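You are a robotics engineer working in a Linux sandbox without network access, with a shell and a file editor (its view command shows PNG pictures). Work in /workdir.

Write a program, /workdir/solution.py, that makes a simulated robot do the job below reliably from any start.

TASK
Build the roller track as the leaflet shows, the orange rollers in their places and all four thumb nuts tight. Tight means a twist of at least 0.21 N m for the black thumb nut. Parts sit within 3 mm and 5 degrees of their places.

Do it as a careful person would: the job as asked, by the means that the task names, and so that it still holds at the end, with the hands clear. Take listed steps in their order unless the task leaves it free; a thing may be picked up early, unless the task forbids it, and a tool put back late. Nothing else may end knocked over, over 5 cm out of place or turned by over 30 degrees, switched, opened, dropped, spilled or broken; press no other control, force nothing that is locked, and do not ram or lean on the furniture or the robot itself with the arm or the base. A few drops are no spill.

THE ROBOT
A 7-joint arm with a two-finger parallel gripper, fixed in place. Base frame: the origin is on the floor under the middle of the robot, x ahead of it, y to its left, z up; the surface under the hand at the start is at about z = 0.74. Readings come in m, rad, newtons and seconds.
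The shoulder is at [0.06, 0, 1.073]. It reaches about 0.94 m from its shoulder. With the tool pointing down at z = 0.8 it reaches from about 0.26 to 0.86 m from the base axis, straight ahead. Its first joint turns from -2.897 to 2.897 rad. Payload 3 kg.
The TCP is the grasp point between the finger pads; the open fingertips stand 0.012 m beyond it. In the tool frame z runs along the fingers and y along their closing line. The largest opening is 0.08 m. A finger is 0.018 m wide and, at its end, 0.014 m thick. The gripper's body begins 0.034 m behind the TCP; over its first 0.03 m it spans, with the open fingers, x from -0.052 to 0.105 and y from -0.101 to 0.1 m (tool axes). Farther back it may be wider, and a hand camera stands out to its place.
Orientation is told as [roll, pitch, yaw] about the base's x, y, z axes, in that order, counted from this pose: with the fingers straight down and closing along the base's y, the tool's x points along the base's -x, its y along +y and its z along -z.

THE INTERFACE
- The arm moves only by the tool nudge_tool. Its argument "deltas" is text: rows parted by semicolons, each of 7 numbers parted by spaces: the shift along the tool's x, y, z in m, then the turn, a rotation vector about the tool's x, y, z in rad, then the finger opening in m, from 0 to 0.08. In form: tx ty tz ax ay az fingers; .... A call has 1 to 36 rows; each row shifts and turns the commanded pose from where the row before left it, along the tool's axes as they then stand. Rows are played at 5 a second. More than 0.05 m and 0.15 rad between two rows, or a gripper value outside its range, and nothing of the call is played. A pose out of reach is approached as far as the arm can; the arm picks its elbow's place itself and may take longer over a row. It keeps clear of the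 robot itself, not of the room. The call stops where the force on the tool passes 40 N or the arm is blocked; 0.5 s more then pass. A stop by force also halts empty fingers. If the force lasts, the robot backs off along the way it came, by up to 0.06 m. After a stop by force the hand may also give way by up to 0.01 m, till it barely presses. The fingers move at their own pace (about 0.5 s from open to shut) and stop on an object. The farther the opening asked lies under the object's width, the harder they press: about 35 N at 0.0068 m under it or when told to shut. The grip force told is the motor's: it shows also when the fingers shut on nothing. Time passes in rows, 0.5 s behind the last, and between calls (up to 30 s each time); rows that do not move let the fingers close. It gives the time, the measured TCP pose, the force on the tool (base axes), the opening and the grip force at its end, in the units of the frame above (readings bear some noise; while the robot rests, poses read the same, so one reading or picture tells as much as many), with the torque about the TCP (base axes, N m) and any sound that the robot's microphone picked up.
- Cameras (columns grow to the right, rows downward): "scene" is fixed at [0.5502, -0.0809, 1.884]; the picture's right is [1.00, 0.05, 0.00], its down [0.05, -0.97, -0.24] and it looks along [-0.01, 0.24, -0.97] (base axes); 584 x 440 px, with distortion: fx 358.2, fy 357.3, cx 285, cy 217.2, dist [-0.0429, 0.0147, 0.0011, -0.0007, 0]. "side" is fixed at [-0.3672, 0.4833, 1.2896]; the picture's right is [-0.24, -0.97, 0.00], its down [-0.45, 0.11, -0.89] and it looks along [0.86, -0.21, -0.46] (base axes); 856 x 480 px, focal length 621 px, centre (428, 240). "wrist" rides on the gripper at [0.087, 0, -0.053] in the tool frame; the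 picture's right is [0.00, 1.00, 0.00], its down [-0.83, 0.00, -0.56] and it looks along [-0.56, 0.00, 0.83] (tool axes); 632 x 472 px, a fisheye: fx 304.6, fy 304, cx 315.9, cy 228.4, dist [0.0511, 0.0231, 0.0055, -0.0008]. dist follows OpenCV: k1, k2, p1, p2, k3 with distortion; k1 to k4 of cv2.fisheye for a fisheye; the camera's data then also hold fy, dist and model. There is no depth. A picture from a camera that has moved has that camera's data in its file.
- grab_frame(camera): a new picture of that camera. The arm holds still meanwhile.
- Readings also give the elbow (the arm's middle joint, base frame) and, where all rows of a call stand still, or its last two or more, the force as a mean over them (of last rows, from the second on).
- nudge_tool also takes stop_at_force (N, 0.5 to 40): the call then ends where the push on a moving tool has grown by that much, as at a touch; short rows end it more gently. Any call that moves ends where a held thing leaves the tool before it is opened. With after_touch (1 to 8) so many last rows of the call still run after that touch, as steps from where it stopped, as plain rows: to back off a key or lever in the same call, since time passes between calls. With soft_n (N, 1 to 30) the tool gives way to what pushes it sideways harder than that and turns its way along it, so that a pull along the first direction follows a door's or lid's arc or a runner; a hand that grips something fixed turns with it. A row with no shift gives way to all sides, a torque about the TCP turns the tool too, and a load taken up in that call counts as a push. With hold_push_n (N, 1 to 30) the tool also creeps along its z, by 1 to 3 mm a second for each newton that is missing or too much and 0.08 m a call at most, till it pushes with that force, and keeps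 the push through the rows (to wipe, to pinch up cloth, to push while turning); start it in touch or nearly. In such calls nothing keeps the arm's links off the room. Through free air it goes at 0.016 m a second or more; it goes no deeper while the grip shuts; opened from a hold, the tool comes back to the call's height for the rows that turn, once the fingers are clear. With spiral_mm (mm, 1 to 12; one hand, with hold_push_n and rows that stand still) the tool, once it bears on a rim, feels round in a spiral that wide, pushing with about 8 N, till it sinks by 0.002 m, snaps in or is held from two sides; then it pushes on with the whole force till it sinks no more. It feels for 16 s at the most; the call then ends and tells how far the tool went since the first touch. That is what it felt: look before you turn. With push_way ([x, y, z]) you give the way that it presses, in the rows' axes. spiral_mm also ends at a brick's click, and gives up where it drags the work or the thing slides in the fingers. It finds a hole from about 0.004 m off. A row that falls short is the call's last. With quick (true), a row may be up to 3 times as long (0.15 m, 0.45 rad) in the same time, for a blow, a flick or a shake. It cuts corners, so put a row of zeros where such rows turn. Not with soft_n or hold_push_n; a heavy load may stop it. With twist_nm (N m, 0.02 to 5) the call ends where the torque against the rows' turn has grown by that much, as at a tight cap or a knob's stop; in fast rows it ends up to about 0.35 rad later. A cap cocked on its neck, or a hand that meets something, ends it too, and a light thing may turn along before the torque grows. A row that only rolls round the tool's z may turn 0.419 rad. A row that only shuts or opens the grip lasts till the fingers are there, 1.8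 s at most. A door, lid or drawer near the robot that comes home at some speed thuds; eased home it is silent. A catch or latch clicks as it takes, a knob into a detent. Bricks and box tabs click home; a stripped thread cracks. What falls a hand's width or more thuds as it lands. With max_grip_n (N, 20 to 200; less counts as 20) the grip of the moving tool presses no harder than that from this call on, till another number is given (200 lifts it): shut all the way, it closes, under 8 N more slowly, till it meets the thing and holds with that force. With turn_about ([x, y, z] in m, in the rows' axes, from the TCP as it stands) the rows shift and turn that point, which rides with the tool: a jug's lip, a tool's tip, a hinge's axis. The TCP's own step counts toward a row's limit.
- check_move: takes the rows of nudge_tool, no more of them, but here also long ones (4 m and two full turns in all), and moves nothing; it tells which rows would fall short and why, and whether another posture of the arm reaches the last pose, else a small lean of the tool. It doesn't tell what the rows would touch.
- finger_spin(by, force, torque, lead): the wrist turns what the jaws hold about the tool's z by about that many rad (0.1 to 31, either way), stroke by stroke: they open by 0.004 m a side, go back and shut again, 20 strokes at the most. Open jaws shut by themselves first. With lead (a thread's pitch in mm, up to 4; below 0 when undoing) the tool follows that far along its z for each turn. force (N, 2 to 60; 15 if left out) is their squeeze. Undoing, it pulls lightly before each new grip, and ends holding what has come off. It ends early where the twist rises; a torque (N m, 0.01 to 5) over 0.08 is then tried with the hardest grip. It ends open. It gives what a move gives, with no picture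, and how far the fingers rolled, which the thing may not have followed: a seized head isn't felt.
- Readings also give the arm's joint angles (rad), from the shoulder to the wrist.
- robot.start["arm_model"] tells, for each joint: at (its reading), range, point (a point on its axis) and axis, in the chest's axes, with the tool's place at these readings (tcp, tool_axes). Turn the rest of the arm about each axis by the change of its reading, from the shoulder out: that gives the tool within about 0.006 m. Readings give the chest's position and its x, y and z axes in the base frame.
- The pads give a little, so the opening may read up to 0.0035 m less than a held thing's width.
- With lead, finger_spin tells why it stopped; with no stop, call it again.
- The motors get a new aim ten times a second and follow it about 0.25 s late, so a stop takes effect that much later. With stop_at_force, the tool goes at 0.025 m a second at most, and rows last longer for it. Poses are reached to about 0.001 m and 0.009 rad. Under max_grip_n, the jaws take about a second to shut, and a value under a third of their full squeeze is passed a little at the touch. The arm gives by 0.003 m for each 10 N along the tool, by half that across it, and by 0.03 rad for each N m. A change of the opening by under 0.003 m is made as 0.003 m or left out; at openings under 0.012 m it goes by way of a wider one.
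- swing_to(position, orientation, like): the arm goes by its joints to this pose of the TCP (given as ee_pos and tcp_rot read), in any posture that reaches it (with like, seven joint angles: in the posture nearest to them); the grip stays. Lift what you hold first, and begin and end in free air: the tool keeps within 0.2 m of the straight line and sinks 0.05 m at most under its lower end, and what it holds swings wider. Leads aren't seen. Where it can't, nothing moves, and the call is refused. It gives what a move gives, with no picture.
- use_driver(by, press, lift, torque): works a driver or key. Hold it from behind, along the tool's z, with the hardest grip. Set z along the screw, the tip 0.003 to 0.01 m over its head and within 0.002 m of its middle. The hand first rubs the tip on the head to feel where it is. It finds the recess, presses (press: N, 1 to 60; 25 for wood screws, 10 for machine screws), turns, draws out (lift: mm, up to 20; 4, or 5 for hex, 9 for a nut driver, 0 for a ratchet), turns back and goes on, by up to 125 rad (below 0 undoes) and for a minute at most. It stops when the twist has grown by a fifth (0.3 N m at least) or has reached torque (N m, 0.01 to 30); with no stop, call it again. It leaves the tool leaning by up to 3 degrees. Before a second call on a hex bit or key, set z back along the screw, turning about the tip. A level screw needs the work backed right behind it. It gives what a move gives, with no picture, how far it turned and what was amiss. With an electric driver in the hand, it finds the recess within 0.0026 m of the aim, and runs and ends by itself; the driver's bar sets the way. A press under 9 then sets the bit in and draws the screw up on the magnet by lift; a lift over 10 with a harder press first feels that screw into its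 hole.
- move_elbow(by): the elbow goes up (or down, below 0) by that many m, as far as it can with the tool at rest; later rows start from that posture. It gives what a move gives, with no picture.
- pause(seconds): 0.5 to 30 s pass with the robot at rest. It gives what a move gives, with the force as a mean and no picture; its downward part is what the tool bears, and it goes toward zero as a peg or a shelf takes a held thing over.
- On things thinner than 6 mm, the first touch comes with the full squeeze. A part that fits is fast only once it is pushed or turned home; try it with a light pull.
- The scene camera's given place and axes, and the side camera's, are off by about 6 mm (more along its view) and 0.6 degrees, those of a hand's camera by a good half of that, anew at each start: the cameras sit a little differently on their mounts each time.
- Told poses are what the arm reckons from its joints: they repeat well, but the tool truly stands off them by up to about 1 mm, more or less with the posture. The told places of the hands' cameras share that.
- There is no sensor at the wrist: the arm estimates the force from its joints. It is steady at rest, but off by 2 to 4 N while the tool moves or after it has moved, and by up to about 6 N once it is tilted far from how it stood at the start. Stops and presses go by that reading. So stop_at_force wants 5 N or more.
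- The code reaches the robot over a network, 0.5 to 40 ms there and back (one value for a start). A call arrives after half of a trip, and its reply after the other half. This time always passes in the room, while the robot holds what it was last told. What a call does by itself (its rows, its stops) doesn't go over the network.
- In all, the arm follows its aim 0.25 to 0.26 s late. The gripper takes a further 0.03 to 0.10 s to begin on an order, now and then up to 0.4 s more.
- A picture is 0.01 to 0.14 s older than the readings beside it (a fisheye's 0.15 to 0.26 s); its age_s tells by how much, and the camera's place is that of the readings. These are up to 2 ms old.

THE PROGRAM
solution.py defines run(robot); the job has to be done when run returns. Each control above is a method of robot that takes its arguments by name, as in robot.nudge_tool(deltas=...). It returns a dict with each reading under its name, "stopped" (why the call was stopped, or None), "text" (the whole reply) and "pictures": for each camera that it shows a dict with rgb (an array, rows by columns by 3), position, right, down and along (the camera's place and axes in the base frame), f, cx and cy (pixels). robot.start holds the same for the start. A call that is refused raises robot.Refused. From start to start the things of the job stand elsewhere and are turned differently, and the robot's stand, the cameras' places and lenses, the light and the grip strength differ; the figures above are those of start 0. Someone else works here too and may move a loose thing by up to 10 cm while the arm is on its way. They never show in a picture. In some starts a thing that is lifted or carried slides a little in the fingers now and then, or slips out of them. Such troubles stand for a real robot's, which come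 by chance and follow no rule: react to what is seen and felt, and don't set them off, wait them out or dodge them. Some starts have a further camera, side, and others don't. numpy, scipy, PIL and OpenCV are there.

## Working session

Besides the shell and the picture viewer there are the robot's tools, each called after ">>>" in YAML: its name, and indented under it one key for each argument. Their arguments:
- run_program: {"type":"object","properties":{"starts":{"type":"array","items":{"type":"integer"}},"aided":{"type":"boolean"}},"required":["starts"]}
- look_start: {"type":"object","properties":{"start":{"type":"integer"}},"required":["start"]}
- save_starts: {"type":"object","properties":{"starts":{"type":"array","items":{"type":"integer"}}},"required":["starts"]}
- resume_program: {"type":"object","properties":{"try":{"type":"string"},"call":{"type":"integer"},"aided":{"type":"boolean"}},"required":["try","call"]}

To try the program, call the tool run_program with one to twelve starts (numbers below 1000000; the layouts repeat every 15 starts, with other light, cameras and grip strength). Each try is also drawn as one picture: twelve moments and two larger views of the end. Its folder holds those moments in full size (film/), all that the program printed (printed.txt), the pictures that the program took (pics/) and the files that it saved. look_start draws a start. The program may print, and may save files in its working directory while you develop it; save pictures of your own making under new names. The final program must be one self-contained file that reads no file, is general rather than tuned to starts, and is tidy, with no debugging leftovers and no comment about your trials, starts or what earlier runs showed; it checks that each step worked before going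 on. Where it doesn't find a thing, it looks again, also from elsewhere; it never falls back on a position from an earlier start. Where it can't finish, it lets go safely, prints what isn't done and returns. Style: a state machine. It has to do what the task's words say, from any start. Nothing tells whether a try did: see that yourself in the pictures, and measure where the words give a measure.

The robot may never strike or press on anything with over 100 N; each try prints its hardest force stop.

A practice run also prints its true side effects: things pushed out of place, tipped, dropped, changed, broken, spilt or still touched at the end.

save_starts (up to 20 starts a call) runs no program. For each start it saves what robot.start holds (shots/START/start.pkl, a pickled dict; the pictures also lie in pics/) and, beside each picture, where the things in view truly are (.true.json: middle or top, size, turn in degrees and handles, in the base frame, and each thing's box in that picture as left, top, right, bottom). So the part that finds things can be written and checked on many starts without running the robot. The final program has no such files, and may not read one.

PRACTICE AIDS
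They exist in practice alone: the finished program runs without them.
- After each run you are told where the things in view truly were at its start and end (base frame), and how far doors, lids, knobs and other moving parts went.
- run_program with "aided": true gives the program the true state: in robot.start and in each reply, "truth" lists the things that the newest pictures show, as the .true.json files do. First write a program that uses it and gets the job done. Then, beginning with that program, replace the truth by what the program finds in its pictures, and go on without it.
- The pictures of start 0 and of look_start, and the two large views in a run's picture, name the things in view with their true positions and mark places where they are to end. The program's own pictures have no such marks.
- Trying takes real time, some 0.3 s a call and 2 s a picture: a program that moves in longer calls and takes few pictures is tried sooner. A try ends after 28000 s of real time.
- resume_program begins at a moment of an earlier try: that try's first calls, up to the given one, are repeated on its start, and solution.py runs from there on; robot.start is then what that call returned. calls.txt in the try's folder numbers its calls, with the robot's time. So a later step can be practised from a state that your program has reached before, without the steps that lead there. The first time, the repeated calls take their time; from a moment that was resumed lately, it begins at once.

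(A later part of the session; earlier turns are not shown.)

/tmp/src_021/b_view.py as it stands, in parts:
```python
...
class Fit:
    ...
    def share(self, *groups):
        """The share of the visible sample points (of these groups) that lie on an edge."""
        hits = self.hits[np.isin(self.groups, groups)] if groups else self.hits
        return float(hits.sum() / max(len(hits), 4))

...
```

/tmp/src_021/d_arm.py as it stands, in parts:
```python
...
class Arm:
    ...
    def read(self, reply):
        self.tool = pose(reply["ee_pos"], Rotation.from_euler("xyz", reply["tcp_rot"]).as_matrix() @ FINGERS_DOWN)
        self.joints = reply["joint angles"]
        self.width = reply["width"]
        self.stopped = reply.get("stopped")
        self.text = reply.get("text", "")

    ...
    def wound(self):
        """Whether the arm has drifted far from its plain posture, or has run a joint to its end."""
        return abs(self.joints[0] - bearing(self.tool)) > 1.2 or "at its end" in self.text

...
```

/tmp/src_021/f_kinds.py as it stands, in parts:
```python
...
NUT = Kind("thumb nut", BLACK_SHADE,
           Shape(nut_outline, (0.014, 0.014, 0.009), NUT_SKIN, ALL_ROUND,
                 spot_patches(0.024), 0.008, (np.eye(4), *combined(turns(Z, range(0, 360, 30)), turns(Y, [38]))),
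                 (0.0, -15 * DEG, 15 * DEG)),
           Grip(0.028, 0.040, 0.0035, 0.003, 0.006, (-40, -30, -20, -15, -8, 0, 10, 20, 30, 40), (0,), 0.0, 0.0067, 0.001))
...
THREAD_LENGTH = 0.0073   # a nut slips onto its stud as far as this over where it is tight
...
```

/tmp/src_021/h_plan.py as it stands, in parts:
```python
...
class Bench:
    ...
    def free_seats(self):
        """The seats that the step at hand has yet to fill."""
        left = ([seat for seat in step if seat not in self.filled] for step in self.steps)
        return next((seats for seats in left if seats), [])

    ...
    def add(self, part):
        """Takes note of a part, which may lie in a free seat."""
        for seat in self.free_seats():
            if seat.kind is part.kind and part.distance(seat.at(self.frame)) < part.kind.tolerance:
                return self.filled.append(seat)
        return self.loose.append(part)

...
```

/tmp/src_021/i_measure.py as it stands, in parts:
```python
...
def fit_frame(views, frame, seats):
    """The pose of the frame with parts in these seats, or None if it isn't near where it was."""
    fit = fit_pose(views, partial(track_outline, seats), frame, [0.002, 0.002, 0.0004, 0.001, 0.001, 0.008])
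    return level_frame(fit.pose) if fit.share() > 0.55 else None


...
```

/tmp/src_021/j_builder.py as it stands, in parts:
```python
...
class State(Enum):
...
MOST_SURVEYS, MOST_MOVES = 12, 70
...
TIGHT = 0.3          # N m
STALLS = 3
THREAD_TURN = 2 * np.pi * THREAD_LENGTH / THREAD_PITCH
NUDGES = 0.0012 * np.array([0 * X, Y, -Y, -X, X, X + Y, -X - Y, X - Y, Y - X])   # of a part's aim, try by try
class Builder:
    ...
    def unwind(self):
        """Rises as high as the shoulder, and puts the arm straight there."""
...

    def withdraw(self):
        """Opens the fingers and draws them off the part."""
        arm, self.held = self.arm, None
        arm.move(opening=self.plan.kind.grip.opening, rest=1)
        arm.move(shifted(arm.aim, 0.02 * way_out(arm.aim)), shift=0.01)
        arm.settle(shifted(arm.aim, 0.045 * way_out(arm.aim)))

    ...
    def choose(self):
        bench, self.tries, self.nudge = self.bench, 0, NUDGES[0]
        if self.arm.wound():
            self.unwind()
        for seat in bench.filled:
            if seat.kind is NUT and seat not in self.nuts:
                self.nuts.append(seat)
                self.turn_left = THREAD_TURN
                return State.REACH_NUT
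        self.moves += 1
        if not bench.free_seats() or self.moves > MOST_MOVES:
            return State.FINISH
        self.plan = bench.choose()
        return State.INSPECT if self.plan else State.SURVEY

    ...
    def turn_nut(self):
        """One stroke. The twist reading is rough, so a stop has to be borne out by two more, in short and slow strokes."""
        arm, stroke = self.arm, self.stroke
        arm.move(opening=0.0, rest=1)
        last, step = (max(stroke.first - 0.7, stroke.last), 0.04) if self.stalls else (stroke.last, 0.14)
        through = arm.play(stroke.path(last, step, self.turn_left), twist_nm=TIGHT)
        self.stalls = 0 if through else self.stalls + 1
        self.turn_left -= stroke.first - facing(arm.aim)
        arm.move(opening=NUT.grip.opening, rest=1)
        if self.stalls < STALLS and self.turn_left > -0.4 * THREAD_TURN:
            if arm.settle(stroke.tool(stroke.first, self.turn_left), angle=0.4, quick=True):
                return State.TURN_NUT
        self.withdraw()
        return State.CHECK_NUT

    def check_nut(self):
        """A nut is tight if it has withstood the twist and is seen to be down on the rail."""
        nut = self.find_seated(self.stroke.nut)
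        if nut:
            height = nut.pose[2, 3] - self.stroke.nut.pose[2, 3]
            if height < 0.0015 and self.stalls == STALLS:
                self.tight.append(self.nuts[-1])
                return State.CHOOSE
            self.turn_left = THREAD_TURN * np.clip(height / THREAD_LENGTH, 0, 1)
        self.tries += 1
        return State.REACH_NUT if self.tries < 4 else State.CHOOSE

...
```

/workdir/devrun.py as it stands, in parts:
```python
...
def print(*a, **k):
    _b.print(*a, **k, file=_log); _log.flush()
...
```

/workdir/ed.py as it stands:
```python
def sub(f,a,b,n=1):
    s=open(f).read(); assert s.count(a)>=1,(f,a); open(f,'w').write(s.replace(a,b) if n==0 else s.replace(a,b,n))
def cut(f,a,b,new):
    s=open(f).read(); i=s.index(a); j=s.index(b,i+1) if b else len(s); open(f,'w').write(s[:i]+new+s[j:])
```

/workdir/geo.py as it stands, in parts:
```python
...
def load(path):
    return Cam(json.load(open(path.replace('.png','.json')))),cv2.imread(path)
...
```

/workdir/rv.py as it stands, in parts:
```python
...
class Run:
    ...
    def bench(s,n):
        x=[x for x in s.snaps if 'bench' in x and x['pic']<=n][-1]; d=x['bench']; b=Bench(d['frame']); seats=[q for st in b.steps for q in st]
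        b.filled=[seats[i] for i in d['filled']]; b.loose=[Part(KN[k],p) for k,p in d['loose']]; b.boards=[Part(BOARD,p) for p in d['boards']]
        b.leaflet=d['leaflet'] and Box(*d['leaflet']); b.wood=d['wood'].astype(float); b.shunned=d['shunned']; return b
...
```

```bash
cd /workdir && cat src/h_plan.py; cat mk.sh devrun.py ex/u1.py ed.py
```

```text
# ------------------------------------------------------------------ choosing how to take and to put each part

# Margins round the fingers, from tight to roomy, each with what it costs to have no more than that.
MARGINS = ((-0.003, 14.0), (0.0, 6.0), (0.002, 2.0), (0.005, 0.0))
WRIST_RANGE = (-1.85, 3.45)
LEAST_REACH = 0.006
TRAVEL_FLOOR = TABLE + 0.125


@cache
def hand_skin(opening, margin):
    """Points on the hand, in the tool's axes, with a margin round it."""
    fingers = [Box.spanning((-0.009 - margin, 0.009 + margin), (0, 0.014), (-0.034, FINGERTIP)).skin(0.003)]
    fingers[0][:, 1] += opening / 2 + margin + np.interp(fingers[0][:, 2], (-0.023, -0.006), (0.012, 0))
    fingers.append(fingers[0] * [1, -1, 1])
    body = [box.grown(margin + 0.003).skin(0.008 if box.half[2] < 0.03 else 0.03) for box in HAND_BODY + HAND_FITTINGS]
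    return np.concatenate(fingers + body).astype(np.float32)


class Relief:
    """The height of whatever stands on the table, millimetre by millimetre, round a place."""
    SIZE = 600

    def __init__(self, middle, points):
        self.corner = (middle[:2] - self.SIZE / 2000).astype(np.float32)
        self.heights = np.full((self.SIZE, self.SIZE), TABLE, np.float32)
        cells = np.rint((points[:, :2] - self.corner) * 1000).astype(int)
        inside = ((cells > 0) & (cells < self.SIZE - 1)).all(1)
        np.maximum.at(self.heights, tuple(cells[inside].T), points[inside, 2].astype(np.float32))
        self.heights = cv2.morphologyEx(self.heights, cv2.MORPH_CLOSE, np.ones((3, 3)))

    def overlap(self, tools, skin):
        """How far each of the tool's poses would have to rise for these points of the hand to be clear."""
        depths = []
        for tool in tools.astype(np.float32):
            x, y, z = tool[:3, :3] @ skin.T + tool[:3, 3:]
            cells = [np.clip((values - start) * 1000 + 0.5, 0, self.SIZE - 1).astype(int) for values, start in zip((x, y), self.corner)]
            depths.append((self.heights[tuple(cells)] - z).max())
        return np.maximum(np.array(depths) + 0.0015, 0)


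def awkwardness(tools):
    """A cost for each pose of the tool, infinite where the arm can't take it."""
    slant = np.arccos(np.clip(-tools[..., 2, 2], -1, 1))
    reach, twist = reach_left(tools), wrist_turn(tools)
    cramp = 0.27 - np.linalg.norm(wrist_of(tools)[..., :2], axis=-1)
    possible = (reach > LEAST_REACH) & (cramp < 0.06) & (twist > WRIST_RANGE[0]) & (twist < WRIST_RANGE[1]) & (slant < 72 * DEG)
    cost = (slant / (20 * DEG)) ** 2 + (np.maximum(0.025 - reach, 0) / 0.008) ** 2 + (np.maximum(cramp, 0) / 0.025) ** 2
    return np.where(possible, cost + (tools[..., 2, 1] / 0.1) ** 2 + 0.1 * (twist - 0.4) ** 2, np.inf)


def rate(tools, relief, opening, give):
    """The cost of each pose of the tool among the things round it, and how far it is best raised, by give at most."""
    base = awkwardness(tools)
    costs, rises, needed = np.full(len(tools), np.inf), np.zeros(len(tools)), np.where(np.isfinite(base), 0, np.inf)
    for margin, penalty in MARGINS:
        open_ = needed <= give
        needed[open_] = np.maximum(needed[open_], relief.overlap(tools[open_], hand_skin(opening, margin)))
        total = np.where(needed <= give, base + penalty + 4 * needed / give, np.inf)
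        costs, rises = np.minimum(total, costs), np.where(total < costs, needed, rises)
    return costs, rises


@cache
def holds_of(kind):
    """The poses of the tool in a part's own axes in which it can be held, and a cost for each."""
    grip, holds, costs = kind.grip, [], []
    for tilt, offset in product(grip.tilts, grip.offsets):
        axes = hand_axes(0, tilt * DEG)
        hold = pose([-offset, 0, grip.level] - grip.back * axes[:, 2], axes)
        if min(box.at(hold).distance(kind.shape.skin).min() for box in HAND_BODY + HAND_FITTINGS) > 0.005:
            _, down, along = apply(inverse(hold @ CAMERA_IN_HAND), [-grip.mark, 0, kind.shape.half[2]])
            holds.append(hold)
            costs.append((offset / 0.04) ** 2 + 8 * (np.arctan2(-down, along) > 37 * DEG))
    return np.array(holds), np.array(costs)


@dataclass
class Plan:
    """One part's way into its seat."""
    part: Part
    seat: Part           # in the frame's axes
    twin: np.ndarray     # the turn of the part that the hold is counted from
    goal: np.ndarray     # the twin of the seat that it is put into, in the frame's axes
    hold: np.ndarray     # the tool's pose in the part's axes
    short: float         # how far over its seat it is let go

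    @property
    def kind(self):
        return self.part.kind

    @property
    def lying(self):
        return self.part.pose @ self.twin

    @property
    def grasp(self):
        return self.lying @ self.hold


@dataclass
class Stroke:
    """How the hand turns a nut: its tilt, and its yaws at the start and at the end."""
    nut: Part            # where it is once tight
    tilt: float
    first: float
    last: float

    def tool(self, yaw, left):
        """The tool's pose while the nut has this angle left to go."""
        axes = hand_axes(yaw, self.tilt)
        return pose(self.nut.pose[:3, 3] + Z * (0.005 + max(left, 0) * THREAD_PITCH / (2 * np.pi)) - 0.003 * axes[:, 2], axes)

    def path(self, last, step, left):
        return [self.tool(yaw, left) for yaw in np.linspace(self.first, last, int((self.first - last) / step) + 2)[1:]]


class Bench:
    """What is known of the things on the table."""

    def __init__(self, frame):
        self.frame = frame
        self.steps = leaflet_steps()
        self.filled = []
        self.loose = []
        self.boards = []
        self.leaflet = None
        self.wood = np.zeros((0, 3))
        self.shunned = []    # poses of the tool that have failed

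    def free_seats(self):
        """The seats that the step at hand has yet to fill."""
        left = ([seat for seat in step if seat not in self.filled] for step in self.steps)
        return next((seats for seats in left if seats), [])

    def missing(self, kind):
        """How many parts of a kind are neither in their seats nor known to lie about."""
        seats = [seat for step in self.steps for seat in step]
        return sum(sign * (part.kind is kind) for sign, parts in ((1, seats), (-1, self.filled + self.loose)) for part in parts)

    def add(self, part):
        """Takes note of a part, which may lie in a free seat."""
        for seat in self.free_seats():
            if seat.kind is part.kind and part.distance(seat.at(self.frame)) < part.kind.tolerance:
                return self.filled.append(seat)
        return self.loose.append(part)

    def carries(self, part):
        """Whether the part lies on the frame."""
        return (abs(apply(inverse(self.frame), part.pose[:3, 3]) - 0.04 * Z) < (FRAME_END, BAR_OUTER, 0.055)).all()

    def fitted(self):
        """The parts that are in their seats."""
        return [Part(seat.kind, self.frame @ raised(seat.pose, -THREAD_LENGTH * (seat.kind is NUT))) for seat in self.filled]

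    def frame_boxes(self):
        return [box.at(self.frame) for box in BARS + STUD_BOXES + CROSS_BARS]

    def solids(self, besides=None):
        """The boxes that may hide a part from the camera."""
        parts = [part for part in self.fitted() + self.loose if not (besides and part.covers(besides))]
        return [bar.at(self.frame) for bar in BARS] + [part.solid for part in parts]

    def fixed_points(self):
        points = [box.skin(SKIN_STEP) for box in self.frame_boxes()] + [part.skin for part in self.fitted() + self.boards]
        points += [apply(board.pose, PEGS) for board in self.boards]
        if self.leaflet:
            skin = self.leaflet.skin(0.002)
            points.append(skin[apply(inverse(self.leaflet.pose), skin)[:, 1] < -0.1])
        return np.concatenate(points)

    def relief(self, fixed, thing):
        """The relief round a part or a seat, without the part itself. Small parts beside the tray or the rack keep off their rims."""
        place = thing.pose[:3, 3]
        beside = thing.kind.small and np.linalg.norm(self.wood[:, :2] - place[:2], axis=1).min(initial=1) > 0.006
        wood = self.wood + Z * (0.033 if beside else 0.006)
        points = [fixed, wood, *[part.skin for part in self.loose if not part.covers(thing)]]
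        if thing.kind in (KEEPER, RAIL) and not self.carries(thing):
            points.append(apply(thing.pose, STRIPS - Z * thing.kind.shape.half[2]))
        return Relief(place, np.concatenate(points))

    def best_twins(self, fixed, thing, holds):
        """For each hold of a part or in a seat: the least cost, the twin that has it, and how far the tool is raised."""
        grip = thing.kind.grip
        give, leans = (grip.drop, grip.leans) if thing.is_seat else (grip.give, (0,))
        twins = combined(turns(X, leans), thing.kind.shape.twins)
        tools = thing.pose @ combined(twins, holds)
        costs, rises = rate(tools, self.relief(fixed, thing), grip.opening, give)
        costs += np.repeat(np.abs(leans), len(costs) // len(leans))
        for failed in self.shunned:
            costs += 15 * (np.linalg.norm(tools - failed, axis=(1, 2)) < 0.3) * (np.linalg.norm((tools - failed)[:, :, 3], axis=1) < 0.015)
        costs, rises = costs.reshape(len(twins), -1), rises.reshape(len(twins), -1)
        return costs.min(0), twins[costs.argmin(0)], rises[costs.argmin(0), np.arange(len(holds))]

    def best_plan(self, parts, seats):
        """Shares the parts out among the seats, and gives the easiest of these moves, or None. Parts on the frame go first."""
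        fixed = self.fixed_points()
        takes = [self.best_twins(fixed, part, holds_of(part.kind)[0]) for part in parts]
        puts = [self.best_twins(fixed, seat.at(self.frame), holds_of(seat.kind)[0]) for seat in seats]
        costs, picks = np.full((len(parts), len(seats)), 1000.0), {}
        for (i, part), (k, seat) in product(enumerate(parts), enumerate(seats)):
            if part.kind is seat.kind and not any(other.covers(seat.at(self.frame)) for other in parts if other is not part):
                totals = takes[i][0] + puts[k][0] + holds_of(part.kind)[1]
                costs[i, k], picks[i, k] = min(totals.min(), 1000), totals.argmin()
        pairs = [pair for pair in zip(*linear_sum_assignment(costs)) if costs[pair] < 1000]
        if not pairs:
            return None
        i, k = min(pairs, key=lambda pair: (not self.carries(parts[pair[0]]), costs[pair]))
        part, seat, (_, twins, rises), (_, goals, shorts), h = parts[i], seats[k], takes[i], puts[k], picks[i, k]
        lying, rise = part.pose @ twins[h], rises[h] if seat.is_seat else max(rises[h], shorts[h])
        hold = shifted(holds_of(part.kind)[0][h], rise * lying[2, :3])
        return Plan(part, seat, twins[h], seat.pose @ goals[h], hold, max(shorts[h] - rise, 0))

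    def choose(self):
        """The next move. A keeper that the end stop would put out of the hand's reach is first laid on the rollers."""
        seats = self.free_seats()
        if seats[0].kind is END_STOP:
            later = np.concatenate([self.fixed_points(), seats[0].at(self.frame).skin])
            shut_in = [part for part in self.loose if part.kind is KEEPER and not self.carries(part)
                       and (self.best_twins(later, part, holds_of(KEEPER)[0])[0] + holds_of(KEEPER)[1]).min() > 6]
            shelves = [Part(KEEPER, shelf) for shelf in SHELVES
                       if all(gap((self.frame @ shelf)[:3, 3], part.pose[:3, 3]) > 0.045 for part in self.loose)]
            plan = shut_in and self.best_plan(shut_in, shelves)
            if plan:
                return plan
        return self.best_plan([part for part in self.loose if any(seat.kind is part.kind for seat in seats)], seats)

    def stroke(self, seat):
        """The longest stroke that a nut has room for, or None."""
        nut = Part(NUT, self.frame @ raised(seat.pose, -THREAD_LENGTH))
        relief, strokes = self.relief(self.fixed_points(), nut), []
        yaws = bearing(pose(nut.pose[:3, 3])) + np.arange(*WRIST_RANGE, 0.1)
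        for tilt in np.array([0, -10, 10, -18, 18, -25, 25]) * DEG:
            tools = np.array([Stroke(nut, tilt, yaw, yaw).tool(yaw, 0) for yaw in yaws])
            free = np.isfinite(awkwardness(tools)) & (relief.overlap(tools, hand_skin(NUT.grip.opening, 0.002)) < 0.001)
            for low, end in np.flatnonzero(np.diff(np.r_[0, free, 0])).reshape(-1, 2):
                spare = max(end - 1 - low - 32, 0) // 2
                strokes.append(Stroke(nut, tilt, yaws[end - 1 - spare], yaws[low + spare]))
        best = max(strokes, key=lambda stroke: (stroke.first - stroke.last) * (1 - abs(stroke.tilt)), default=None)
        return best if best and best.first - best.last > 0.4 else None

    def route(self, start, goal, skin):
        """Waypoints that carry these points of the tool over everything on the table and past the leaflet."""
        def nearer(tool, by):
            return shifted(tool, -by * heading(bearing(tool)))

        ends = aloft(start, skin), aloft(goal, skin)
        for pull in (0, 0.04, 0.08, 0.12, 0.16):
            spare = [np.clip(np.linalg.norm(wrist_of(end)[:2]) - 0.4, 0, pull) for end in ends]
            way = [nearer(end, by) for end, by in zip(ends, spare)]
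            between_ = steps_to(*way)[:-1]
            room = min([self.leaflet.distance(apply(tool, skin)).min() for tool in between_ if self.leaflet], default=1)
            if room > 0.02 and all(reach_left(tool) > 0.003 for tool in between_):
                break
        return [ends[0], *way, ends[1], goal]


def aloft(tool, skin):
    """The tool's pose, raised till these points of it are over everything that lies on the table."""
    return raised(tool, max(TRAVEL_FLOOR - apply(tool, skin)[:, 2].min(), 0))


def way_out(tool):
    """The steepest way up that keeps the open fingers off the thing between them."""
    return unit(Z - tool[2, 1] * tool[:3, 1])
#!/bin/bash
# development build: program + dev wrapper (+ extras)
cat src/[a-y]_*.py devrun.py "$@" > solution.py

# ---- development wrapper
import builtins as _b, pickle as _pk, time as _tm, traceback as _tb
np.set_printoptions(suppress=True, linewidth=200, precision=4)
_log = open('log.txt', 'w')
def print(*a, **k):
    _b.print(*a, **k, file=_log); _log.flush()
_D = dict(pics=0, calls=0, t=0, notes=[], snaps=[])
def note(*a):
    print('!!', *a); _D['notes'].append(' '.join(map(str, a)))
class Logged:
    def __init__(s, robot):
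        s._r = robot; s.start = robot.start; s.Refused = robot.Refused; s.truth = robot.start.get('truth')
    def __getattr__(s, name):
        f = getattr(s._r, name)
        def g(**k):
            _D['calls'] += 1; n = _D['calls']
            o = f(**k)
            if o.get('truth'): s.truth = o['truth']
            kk = ' '.join(f'{a}={b}' for a, b in k.items() if a != 'deltas')
            if name == 'grab_frame': _D['pics'] += 1; print(f'   #{n} grab {_D["pics"]}')
            elif 'ee_pos' in o:
                _D['t'] = o['time_s']
                print(f'   #{n}', name.replace('nudge_tool', ''), len(k.get('deltas', '').split(';')), kk, 't', o['time_s'], o['ee_pos'], o['tcp_rot'], 'F', o['force'], 'T', o['wrist_torque'], 'w', o['width'], o['grasp_force'], 'STOP' if o['stopped'] else '', 'J', o['joint angles'], 'el', o['elbow'][2])
                if name == 'swing_to': _D['notes'].append('swing@%d' % _D['pics'])
                extra = [l for l in o['text'].split('\n') if l and not l.startswith(('time_s', 'ee_pos', 'tcp_rot', 'force:', 'wrist_torque', 'width', 'grasp_force', 'joint', 'elbow', 'chest', 'truth', 'mean force'))]
                if any(w in o['text'] for w in ('crack', 'thud', 'sound', 'click')): _D['notes'].append('SOUND@%d' % _D['pics'])
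                if 'spiral_mm' in k: _D['notes'].append('spiral@%d' % _D['pics'])
                if extra: print('      |', ' | '.join(extra)[:400])
            else: print(f'   #{n} {name}', o['text'][:500])
            return o
        return g
def _diff(a, b):
    d = inverse(a) @ b
    return '[%s mm; %s deg]' % (' '.join('%.1f' % v for v in d[:3, 3] * 1e3), ' '.join('%.1f' % v for v in turn_of(d[:3, :3]) / DEG))
def _spy(name):
    f = globals()[name]
    def g(views, thing, *a, **k):
        _D['fits'] = []
        out = f(views, thing, *a, **k); fits = _D['fits']; fit = max(fits, key=Fit.quality)
        ref = getattr(thing, 'pose', thing); vs = views if isinstance(views, list) else [views]
        res = fit.pose if out is None else getattr(out, 'pose', out)
        if name == 'fit_held': ref = vs[0].tool @ ref; res = res if out is None else vs[0].tool @ res
        print('  ', name, f'@{_D["pics"]}', 'OK' if out is not None else 'FAIL', 'q', *['%.2f' % x.quality() for x in fits], 'n', *[f'{(fit.groups == k).sum()}:{fit.share(k):.1f}' for k in np.unique(fit.groups)], _diff(ref, res), *([_diff(ref, fits[-1].pose)] if name == 'fit_held' and len(fits) > 1 else []))
        _D['snaps'].append(dict(fn=name, pic=_D['pics'], call=_D['calls'], kind=getattr(getattr(thing, 'kind', None), 'name', 'frame'), guess=ref, fit=res, q=fit.quality(), ok=out is not None,
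                                views=[dict(told=v.told, pose=v.pose, covers=[(b.pose, b.half) for b in v.covers], blockers=[(b.pose, b.half) for b in v.blockers]) for v in vs]))
        if out is None: _D['notes'].append(f'{name}-fail@{_D["pics"]}')
        return out
    globals()[name] = g
def _keep(name):
    f = globals()[name]
    def g(*a, **k):
        _D['depth'] = _D.get('depth', 0) + 1; out = f(*a, **k); _D['depth'] -= 1
        if not _D['depth']: _D.setdefault('fits', []).append(out)
        return out
    globals()[name] = g
for _n in ('fit_pose', 'refit'): _keep(_n)
for _n in ('fit_frame', 'fit_lying', 'fit_held', 'fit_seated'): _spy(_n)
_USUAL = dict(find_frame='SURVEY', survey='CHOOSE', choose='INSPECT FINISH REACH_NUT', inspect='GRASP', grasp='CARRY', carry='ALIGN', align='INSERT', insert='RELEASE', release='CHECK', check='CHOOSE', reach_nut='TURN_NUT', turn_nut='TURN_NUT CHECK_NUT', check_nut='CHOOSE')
def _bench(b):
    seats = [s for st in b.steps for s in st]
    return dict(frame=b.frame, filled=[seats.index(s) for s in b.filled], loose=[(p.kind.name, p.pose) for p in b.loose], boards=[p.pose for p in b.boards],
                leaflet=b.leaflet and (b.leaflet.pose, b.leaflet.half), wood=b.wood.astype(np.float32), shunned=list(b.shunned))
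def _state(name):
    f = getattr(Builder, name)
    def g(s):
        t0 = _tm.process_time(); print('==', name.upper(), s.plan.kind.name if s.plan and name not in ('choose', 'survey') else '')
        if _D.get('until') and _D['until'](s): raise KeyboardInterrupt
        out = f(s); b = s.bench
        if out is not None and out.name not in _USUAL.get(name, ''): note(f'{name}>{out.name}', s.plan.kind.name if s.plan else '', f'@{_D["pics"]}')
        if name == 'reach_nut' and s.stroke: print('   stroke tilt %.0f first %.2f last %.2f' % (s.stroke.tilt / DEG, s.stroke.first, s.stroke.last))
        if name == 'turn_nut': print('   left %.1f stalls %d' % (s.turn_left, s.stalls))
        if name == 'check_nut': _D['notes'].append('nut %.0f' % s.turn_left)
        if name == 'check' and s.plan.seat.is_seat and s.plan.seat not in b.filled: note('unseated', s.plan.kind.name, f'@{_D["pics"]}')
        if name == 'survey':
            print('   mount', _diff(np.eye(4), s.arm.mount), 'frame', b.frame[:3, 3], yaw_of(b.frame) / DEG, 'cpu %.0f' % (_tm.process_time() - t0))
            for p in b.loose: print('     ', p.kind.name, p.pose[:3, 3], 'yaw %.0f slant %.0f' % (yaw_of(p.pose) / DEG, np.arccos(min(1, p.pose[2, 2])) / DEG))
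        if name in ('survey', 'choose'): _D['snaps'].append(dict(fn=name, pic=_D['pics'], call=_D['calls'], bench=_bench(b), mount=s.arm.mount, table=s.table))
        if name == 'choose' and out.name == 'INSPECT':
            p = s.plan; print('   plan', p.kind.name, 'from', p.lying[:3, 3], 'to', p.goal[:3, 3], 'offset %.0f tilt %.0f short %.0f' % (-p.hold[0, 3] * 1e3, np.arctan2(-p.hold[0, 2], -p.hold[2, 2]) / DEG, p.short * 1e3))
        return out
    setattr(Builder, name, g)
for _s in State: _state(_s.name.lower())
def run(robot):
    b = Builder(Logged(robot))
    try: b.run()
    except KeyboardInterrupt: note('until')
    except Exception: print(_tb.format_exc()); note('CRASH', _tb.format_exc()[-300:])
    _pk.dump(_D['snaps'], open('snaps.pkl', 'wb'))
    _b.print(f"filled {len(b.bench.filled)} tight {len(b.tight)} t {_D['t']} pics {_D['pics']} cpu {_tm.process_time():.0f};", '; '.join(_D['notes'])[:700])
_D['until'] = lambda s: s.surveys > 5 or s.moves > 36
def sub(f,a,b,n=1):
    s=open(f).read(); assert s.count(a)>=1,(f,a); open(f,'w').write(s.replace(a,b) if n==0 else s.replace(a,b,n))
def cut(f,a,b,new):
    s=open(f).read(); i=s.index(a); j=s.index(b,i+1) if b else len(s); open(f,'w').write(s[:i]+new+s[j:])
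```

```bash
cd /workdir && cp -r src /tmp/src_before_final && python3 - <<'EOF'
from ed import *
f='src/j_builder.py'
sub(f,"STALLS = 3\n","STALLS = 4           # strokes in a row that a nut has to stop\n")
sub(f,'''    def withdraw(self):
''','''    def stalled(self):
        """Whether the nut at hand has withstood the twist. Before it is due to, it has to do so twice as often."""
        return self.stalls >= (STALLS if self.turn_left < 0 else 2 * STALLS)

    def withdraw(self):
''')
cut(f,"        if self.arm.wound():\n            self.unwind()\n        for seat in bench.filled:","        self.plan = bench.choose()",
'''        unturned = [seat for seat in bench.filled if seat.kind is NUT and seat not in self.nuts]
        self.moves += 1
        if not unturned and (not bench.free_seats() or self.moves > MOST_MOVES):
            return State.FINISH
        if self.arm.wound():
            self.unwind()
        if unturned:
            self.nuts.append(unturned[0])
            self.turn_left = THREAD_TURN
            return State.REACH_NUT
''')
sub(f,"so a stop has to be borne out by two more, in short and slow strokes","so a stop has to be borne out by more, in short and slow strokes")
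sub(f,"if self.stalls < STALLS and self.turn_left > -0.4 * THREAD_TURN:","if not self.stalled() and self.turn_left > -0.4 * THREAD_TURN:")
sub(f,"if height < 0.0015 and self.stalls == STALLS:","if height < 0.0006 and self.stalled():")
sub(f,"self.turn_left = THREAD_TURN * np.clip(height / THREAD_LENGTH, 0, 1)","self.turn_left = max(self.turn_left, THREAD_TURN * np.clip(height / THREAD_LENGTH, 0, 1))")
sub('src/i_measure.py',"fit.share() > 0.55","fit.share() > 0.45")
EOF
cat src/[a-y]_*.py > /tmp/all.py && python3 - <<'EOF'
import ast,collections,re
s=open('/tmp/all.py').read(); t=ast.parse(s)
loads=collections.Counter()
for n in ast.walk(t):
    if isinstance(n,ast.Name) and isinstance(n.ctx,ast.Load): loads[n.id]+=1
    if isinstance(n,ast.Attribute) and isinstance(n.ctx,ast.Load): loads[n.attr]+=1
defs=set()
for n in ast.walk(t):
    if isinstance(n,(ast.FunctionDef,ast.ClassDef)): defs.add(n.name)
    if isinstance(n,ast.Name) and isinstance(n.ctx,ast.Store): defs.add(n.id)
    if isinstance(n,ast.Attribute) and isinstance(n.ctx,ast.Store): defs.add(n.attr)
    if isinstance(n,ast.alias): defs.add((n.asname or n.name).split('.')[0])
print('unused', sorted(d for d in defs if not loads[d]))
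for n in ast.walk(t):
    if isinstance(n,ast.FunctionDef):
        used={m.id for m in ast.walk(n) if isinstance(m,ast.Name) and isinstance(m.ctx,ast.Load)}
        st={m.id for m in ast.walk(n) if isinstance(m,ast.Name) and isinstance(m.ctx,ast.Store)}|{a.arg for a in n.args.args}
        if st-used-{'_','self'}: print(n.name, st-used-{'_','self'})
L=s.split('\n'); print(len(L), collections.Counter(min(len(l)//10*10,150) for l in L if len(l)>=110))
EOF
python3 - <<'EOF'
import glob,pickle,json,collections
import numpy as np
for p in sorted(glob.glob('/workdir/shots/*/start.pkl'), key=lambda p:int(p.split('/')[-2])):
    d=pickle.load(open(p,'rb')); w=d['pictures']['wrist']
    print(p.split('/')[-2], d['chest position'], d['ee_pos'], w.get('model'), w['rgb'].shape, round(w['f']), list(d['pictures']))
EOF
```

```text
unused ['LONG_EDGE', '_', '__init__', 'align', 'carry', 'check', 'check_nut', 'inspect', 'reach_nut', 'release', 'turn_nut']
calibrate {'doubt'}
leaflet_outline {'eye'}
1893 Counter({110: 69, 120: 41, 130: 12, 150: 2, 140: 1})
0 [0.0001, 0.0001, 1.0729] [0.3642, 0.157, 1.0326] fisheye (472, 632, 3) 305 ['scene', 'wrist', 'side']
1 [0.0001, -0.0, 1.073] [0.3155, 0.4624, 1.0757] fisheye (472, 632, 3) 305 ['scene', 'wrist', 'side']
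2 [-0.0002, 0.0001, 1.073] [0.4737, -0.0893, 1.0255] fisheye (472, 632, 3) 305 ['scene', 'wrist', 'side']
3 [-0.0001, 0.0002, 1.0729] [0.3636, 0.4258, 1.0454] fisheye (472, 632, 3) 305 ['scene', 'wrist', 'side']
4 [-0.0001, 0.0, 1.073] [0.3696, 0.3142, 1.0506] fisheye (472, 632, 3) 305 ['scene', 'wrist', 'side']
5 [-0.0, -0.0001, 1.0728] [0.4184, -0.3106, 1.0011] fisheye (472, 632, 3) 305 ['scene', 'wrist', 'side']
6 [0.0001, 0.0002, 1.0731] [0.162, 0.4414, 1.0088] fisheye (472, 632, 3) 305 ['scene', 'wrist', 'side']
7 [0.0, -0.0001, 1.0729] [0.3837, 0.0778, 1.0876] fisheye (472, 632, 3) 305 ['scene', 'wrist', 'side']
8 [0.0001, 0.0, 1.073] [0.4143, 0.0311, 1.0321] fisheye (472, 632, 3) 305 ['scene', 'wrist', 'side']
9 [-0.0001, 0.0001, 1.0729] [0.357, 0.3288, 1.0734] fisheye (472, 632, 3) 305 ['scene', 'wrist', 'side']
10 [0.0001, 0.0001, 1.073] [0.427, 0.3598, 1.0211] fisheye (472, 632, 3) 305 ['scene', 'wrist', 'side']
11 [0.0, 0.0, 1.0729] [0.1611, 0.3772, 1.0734] fisheye (472, 632, 3) 305 ['scene', 'wrist', 'side']
12 [0.0, 0.0001, 1.0732] [0.3964, 0.2794, 1.062] fisheye (472, 632, 3) 305 ['scene', 'wrist', 'side']
13 [0.0002, -0.0, 1.0729] [0.3918, -0.0995, 1.0779] fisheye (472, 632, 3) 305 ['scene', 'wrist', 'side']
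14 [-0.0, -0.0002, 1.0729] [0.3683, 0.4157, 1.0613] fisheye (472, 632, 3) 305 ['scene', 'wrist', 'side']
15 [0.0002, 0.0, 1.0731] [0.4832, 0.2715, 0.9947] fisheye (472, 632, 3) 305 ['scene', 'wrist', 'side']
16 [0.0001, -0.0001, 1.073] [0.4337, 0.2188, 1.0432] fisheye (472, 632, 3) 305 ['scene', 'wrist', 'side']
17 [-0.0, 0.0, 1.0731] [-0.0456, -0.4388, 1.0488] fisheye (472, 632, 3) 305 ['scene', 'wrist', 'side']
18 [0.0001, -0.0001, 1.0731] [0.2452, 0.4621, 1.0553] fisheye (472, 632, 3) 305 ['scene', 'wrist', 'side']
19 [-0.0001, -0.0, 1.0731] [0.3445, 0.1478, 1.053] fisheye (472, 632, 3) 305 ['scene', 'wrist', 'side']
20 [-0.0001, -0.0, 1.073] [0.3813, -0.2848, 1.0746] fisheye (472, 632, 3) 305 ['scene', 'wrist', 'side']
21 [0.0001, 0.0, 1.073] [0.2887, 0.4116, 0.9964] fisheye (472, 632, 3) 305 ['scene', 'wrist', 'side']
22 [-0.0, 0.0001, 1.0731] [0.3987, 0.3926, 1.0298] fisheye (472, 632, 3) 305 ['scene', 'wrist', 'side']
23 [-0.0001, -0.0002, 1.073] [0.4216, 0.2397, 1.0863] fisheye (472, 632, 3) 305 ['scene', 'wrist', 'side']
24 [0.0001, 0.0001, 1.0728] [0.3651, 0.3348, 1.0687] fisheye (472, 632, 3) 305 ['scene', 'wrist', 'side']
25 [0.0001, 0.0, 1.073] [0.2379, 0.4614, 1.0424] fisheye (472, 632, 3) 305 ['scene', 'wrist', 'side']
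26 [-0.0001, 0.0002, 1.0728] [0.513, 0.2212, 1.0479] fisheye (472, 632, 3) 305 ['scene', 'wrist', 'side']
27 [-0.0, 0.0001, 1.0731] [0.4026, 0.3888, 1.042] fisheye (472, 632, 3) 305 ['scene', 'wrist', 'side']
28 [0.0001, -0.0, 1.073] [0.2148, 0.4518, 1.0368] fisheye (472, 632, 3) 305 ['scene', 'wrist', 'side']
29 [-0.0001, 0.0, 1.073] [0.3766, 0.3047, 1.0556] fisheye (472, 632, 3) 305 ['scene', 'wrist', 'side']
1000 [-0.0, 0.0001, 1.0731] [0.1721, 0.3527, 1.075] fisheye (472, 632, 3) 305 ['scene', 'wrist', 'side']
2001 [0.0001, -0.0002, 1.073] [0.447, 0.2033, 1.079] fisheye (472, 632, 3) 305 ['scene', 'wrist', 'side']
3002 [-0.0001, -0.0001, 1.0732] [0.265, -0.4616, 1.0729] fisheye (472, 632, 3) 305 ['scene', 'wrist', 'side']
4003 [-0.0002, -0.0001, 1.0728] [0.517, 0.0431, 1.0001] fisheye (472, 632, 3) 305 ['scene', 'wrist', 'side']
5004 [0.0002, -0.0, 1.0733] [0.4304, 0.1408, 1.0163] fisheye (472, 632, 3) 305 ['scene', 'wrist', 'side']
```

```bash
cd /workdir; cat lg.sh; du -sh runs; df -h /workdir | tail -1
```

```text
#!/bin/bash
# lg.sh run : fits and states only
grep -v '^   #\|^      ' runs/$1/log.txt | cut -c1-${2:-200}
3.7G	runs
/dev/vda        252G  5.4G   76G   7% /
```

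```bash
cd /workdir && awk 'length>120 {print FILENAME":"FNR": "$0}' src/*.py; grep -n "doubt" src/*.py devrun.py
```

```text
src/b_view.py:131:         return Edges(middle + radius * spoke, np.cross(axis, spoke), np.tile(side * axis, (count, 1)) if side else -spoke,
src/c_shapes.py:12: BARS = [Box.spanning((-FRAME_END, FRAME_END), (side * BAR_INNER, side * BAR_OUTER), (-BAR_DEPTH, 0)) for side in (-1, 1)]
src/c_shapes.py:14: CROSS_BARS = [Box.spanning((x - 0.0125, x + 0.0125), (-BAR_INNER, BAR_INNER), (-0.041, -0.024)) for x in (-0.119, 0.101)]
src/c_shapes.py:62:         return [view.moved(shifted(changed(view.told, x[:6]), x[12 + 3 * k:15 + 3 * k])) for k, view in enumerate(views)]
src/c_tparts.py:77:     rings = [spokes * (radius - fillet * (1 - np.cos(a))) + Z * (top - fillet * (1 - np.sin(a))) for a in np.linspace(0, 1.5, 5)]
src/c_tparts.py:95:                          *[Edges.line((s * 0.21, 0, 0), (s * 0.21, 0, 0.2), -s * X, 20, BRIGHT, ENDS) for s in (-1, 1)]])
src/e_map.py:26:         return view.colours(pixels), sample(view.clear, pixels) * (unit(sight)[..., 2] ** 4 / (sight ** 2).sum(-1)).astype(np.float32)
src/f_kinds.py:84:                      np.concatenate([cylinder_skin(X, 0.014, 0.089, SKIN_STEP), cylinder_skin(X, 0.004, 0.103, SKIN_STEP)]),
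src/f_kinds.py:86: ROLLER_GRIP = Grip(0.0271, 0.032, 0.0, 0.003, 0.003, (-32, -20, -10, 0, 8, 15), (0, 0.012, 0.025, 0.04, 0.06, 0.075), 0.088, 0.010, 0.003)
src/f_kinds.py:87: NUT_SKIN = np.concatenate([cylinder_skin(Z, 0.0149, 0.0053, SKIN_STEP) + Z * 0.0037, cylinder_skin(Z, 0.007, 0.009, SKIN_STEP)])
src/f_kinds.py:93:                 Grip(0.0079, 0.024, 0.025, 0.0, 0.004, PLATE_TILTS, (0, 0.015, 0.03, 0.045, 0.06, 0.075, 0.088, 0.098), 0.116, 0.028, 0.015),
src/f_kinds.py:96:               Grip(0.0215, 0.032, 0.0, 0.003, 0.008, PLATE_TILTS, (0, 0.022, 0.033, 0.044), 0.117, 0.054, 0.042, (0, -4, 4, -7, 7, -10, 10, -12, 12), 0.035))
src/f_kinds.py:98:             Grip(0.0215, 0.034, 0.0, 0.001, 0.010, PLATE_TILTS, (0, 0.015, 0.03, 0.045, 0.06, 0.085), 0.117, 0.026, 0.014, (0, -3, 3, -6, 6, -8, 8), 0.035))
src/f_kinds.py:103:               Grip(0.017, 0.030, 0.0, 0.005, 0.009, (-60, -50, -20, -15, -8, 0, 10, 20, 30, 70), (0,), 0.0, 0.048, 0.036))
src/f_kinds.py:108:            Grip(0.028, 0.040, 0.0035, 0.003, 0.006, (-40, -30, -20, -15, -8, 0, 10, 20, 30, 40), (0,), 0.0, 0.0067, 0.001))
src/f_kinds.py:110: PEGS = np.concatenate([cylinder_skin(Z, 0.0035, 0.0045, SKIN_STEP) + [x, 0, 0.0085] for x in 0.048 * np.arange(-3.5, 4)])
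src/f_kinds.py:111: STRIPS = np.concatenate([Box.spanning((x - 0.011, x + 0.011), (-0.06, 0.06), (-0.001, 0)).skin(SKIN_STEP) for x in (-0.07, 0.07)])
src/g_survey.py:69:         other.top = (abs(apply(inverse(frame), self.chart.points(TABLE))[..., :2]) < (FRAME_END + 0.04, BAR_OUTER + 0.04)).all(-1)
src/g_survey.py:91:             free = all(gap(place, part.pose[:3, 3]) > 0.015 and part.box.distance(place) > 0.001 for part in same + found)
src/g_survey.py:98:             for score, rough in self.chart.matches(feature, kind.shape.patches, height, 0.3, 0.015, count + len(same) + 4,
src/g_survey.py:108:         patches = [(0, 0.02, 0.42, 0.03, 1), (0, -0.01, 0.42, 0.016, -0.7), *[(x, 0.02, 0.03, 0.03, -0.15) for x in (-0.23, 0.23)]]
src/g_survey.py:110:         for _, rough in self.chart.matches(self.shown(PAPER_SHADE, TABLE + 0.005), patches, TABLE, 0.4, 0.1, 3, yaws, self.top):
src/g_survey.py:111:             fit = fit_pose(self.views, leaflet_outline, rough @ turns(X, [-30])[0], [0.02, 0.02, 0.01, 0.1, 0.001, 0.05],
src/g_survey.py:120:         wood = cv2.morphologyEx(cv2.morphologyEx(wood, cv2.MORPH_OPEN, np.ones((2, 2))), cv2.MORPH_CLOSE, np.ones((13, 13)))
src/h_plan.py:39:             cells = [np.clip((values - start) * 1000 + 0.5, 0, self.SIZE - 1).astype(int) for values, start in zip((x, y), self.corner)]
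src/h_plan.py:49:     possible = (reach > LEAST_REACH) & (cramp < 0.06) & (twist > WRIST_RANGE[0]) & (twist < WRIST_RANGE[1]) & (slant < 72 * DEG)
src/h_plan.py:114:         return pose(self.nut.pose[:3, 3] + Z * (0.005 + max(left, 0) * THREAD_PITCH / (2 * np.pi)) - 0.003 * axes[:, 2], axes)
src/h_plan.py:141:         return sum(sign * (part.kind is kind) for sign, parts in ((1, seats), (-1, self.filled + self.loose)) for part in parts)
src/h_plan.py:156:         return [Part(seat.kind, self.frame @ raised(seat.pose, -THREAD_LENGTH * (seat.kind is NUT))) for seat in self.filled]
src/h_plan.py:167:         points = [box.skin(SKIN_STEP) for box in self.frame_boxes()] + [part.skin for part in self.fitted() + self.boards]
src/h_plan.py:175:         """The relief round a part or a seat, without the part itself. Small parts beside the tray or the rack keep off their rims."""
src/h_plan.py:185:         """For each hold of a part or in a seat: the least cost, the twin that has it, and how far the tool is raised."""
src/h_plan.py:193:             costs += 15 * (np.linalg.norm(tools - failed, axis=(1, 2)) < 0.3) * (np.linalg.norm((tools - failed)[:, :, 3], axis=1) < 0.015)
src/h_plan.py:198:         """Shares the parts out among the seats, and gives the easiest of these moves, or None. Parts on the frame go first."""
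src/h_plan.py:204:             if part.kind is seat.kind and not any(other.covers(seat.at(self.frame)) for other in parts if other is not part):
src/i_measure.py:29:     middle = frame[:3, 3] - Z * FRAME_HEIGHT + 0.05 * np.sin(2.4 * number) * along + 0.03 * np.sin(4.1 * number) * (out + Z)
src/i_measure.py:41:     return np.median(np.concatenate([view.colours(view.project(points)[None])[0][view.sees(points)] for view in views]), 0)
src/i_measure.py:45:     """Finds the things round the frame, and the parts that are still to go in. What is missing is sought on the frame."""
src/i_measure.py:53:     survey.leave_out([box.grown(0.002) for box in bench.frame_boxes() + [part.box for part in bench.fitted() + bench.loose]])
src/i_measure.py:109:         fit = refit([view], part, [0.002, 0.0007, 0.002, 0.005, 0.02, 0], step_grid(x=(0.003, 0.0015), z=(0.006, 0.0015)))
src/j_builder.py:62:         return np.concatenate([hand_skin(self.arm.width // 0.01 * 0.01 + 0.01, 0.0), *([self.held.skin[::11]] if self.held else [])])
src/j_builder.py:102:         return self.travel(aloft(max((shifted(aim, side * 0.06 * aim[:3, 1]) for side in (-1, 1)), key=reach_left), self.skin()))
src/j_builder.py:211:         aside = plan.kind.grip.aside * self.target[:3, 1] * np.sign(self.target[:3, 1] @ (SHOULDER - self.target[:3, 3]))
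src/j_builder.py:223:             frame = fit_frame([view.behind([part.solid for part in [self.held.at(view.tool), *bench.loose]])], frame, bench.filled)
src/j_builder.py:289:         if self.travel(shifted(tool, 0.035 * way_out(tool)), opening=NUT.grip.opening) and self.arm.move(tool, stop_at_force=TOUCH + 1):
src/j_builder.py:334:         undone = [f"{seat.kind.name} not in place" for step in self.bench.steps for seat in step if seat not in self.bench.filled]
src/j_builder.py:335:         undone += [f"{seat.kind.name} not tight" for seat in self.bench.filled if seat.kind is NUT and seat not in self.tight]
src/j_builder.py:336:         print("Not done: " + ", ".join(undone) if undone else "The roller track is built, and its four thumb nuts are tight.")
src/b_view.py:240:    doubt: np.ndarray    # standard deviations of its shifts and turns
src/b_view.py:265:        x, doubt = solve(misses, weights, x, spread, 0.6 * reach)
src/b_view.py:267:    return Fit(changed(guess, x), doubt, hits, np.concatenate([m.edges.group for m in matches]))
src/c_shapes.py:71:        x, doubt = solve(misses, weights, x, spread, 0.6 * reach)
```

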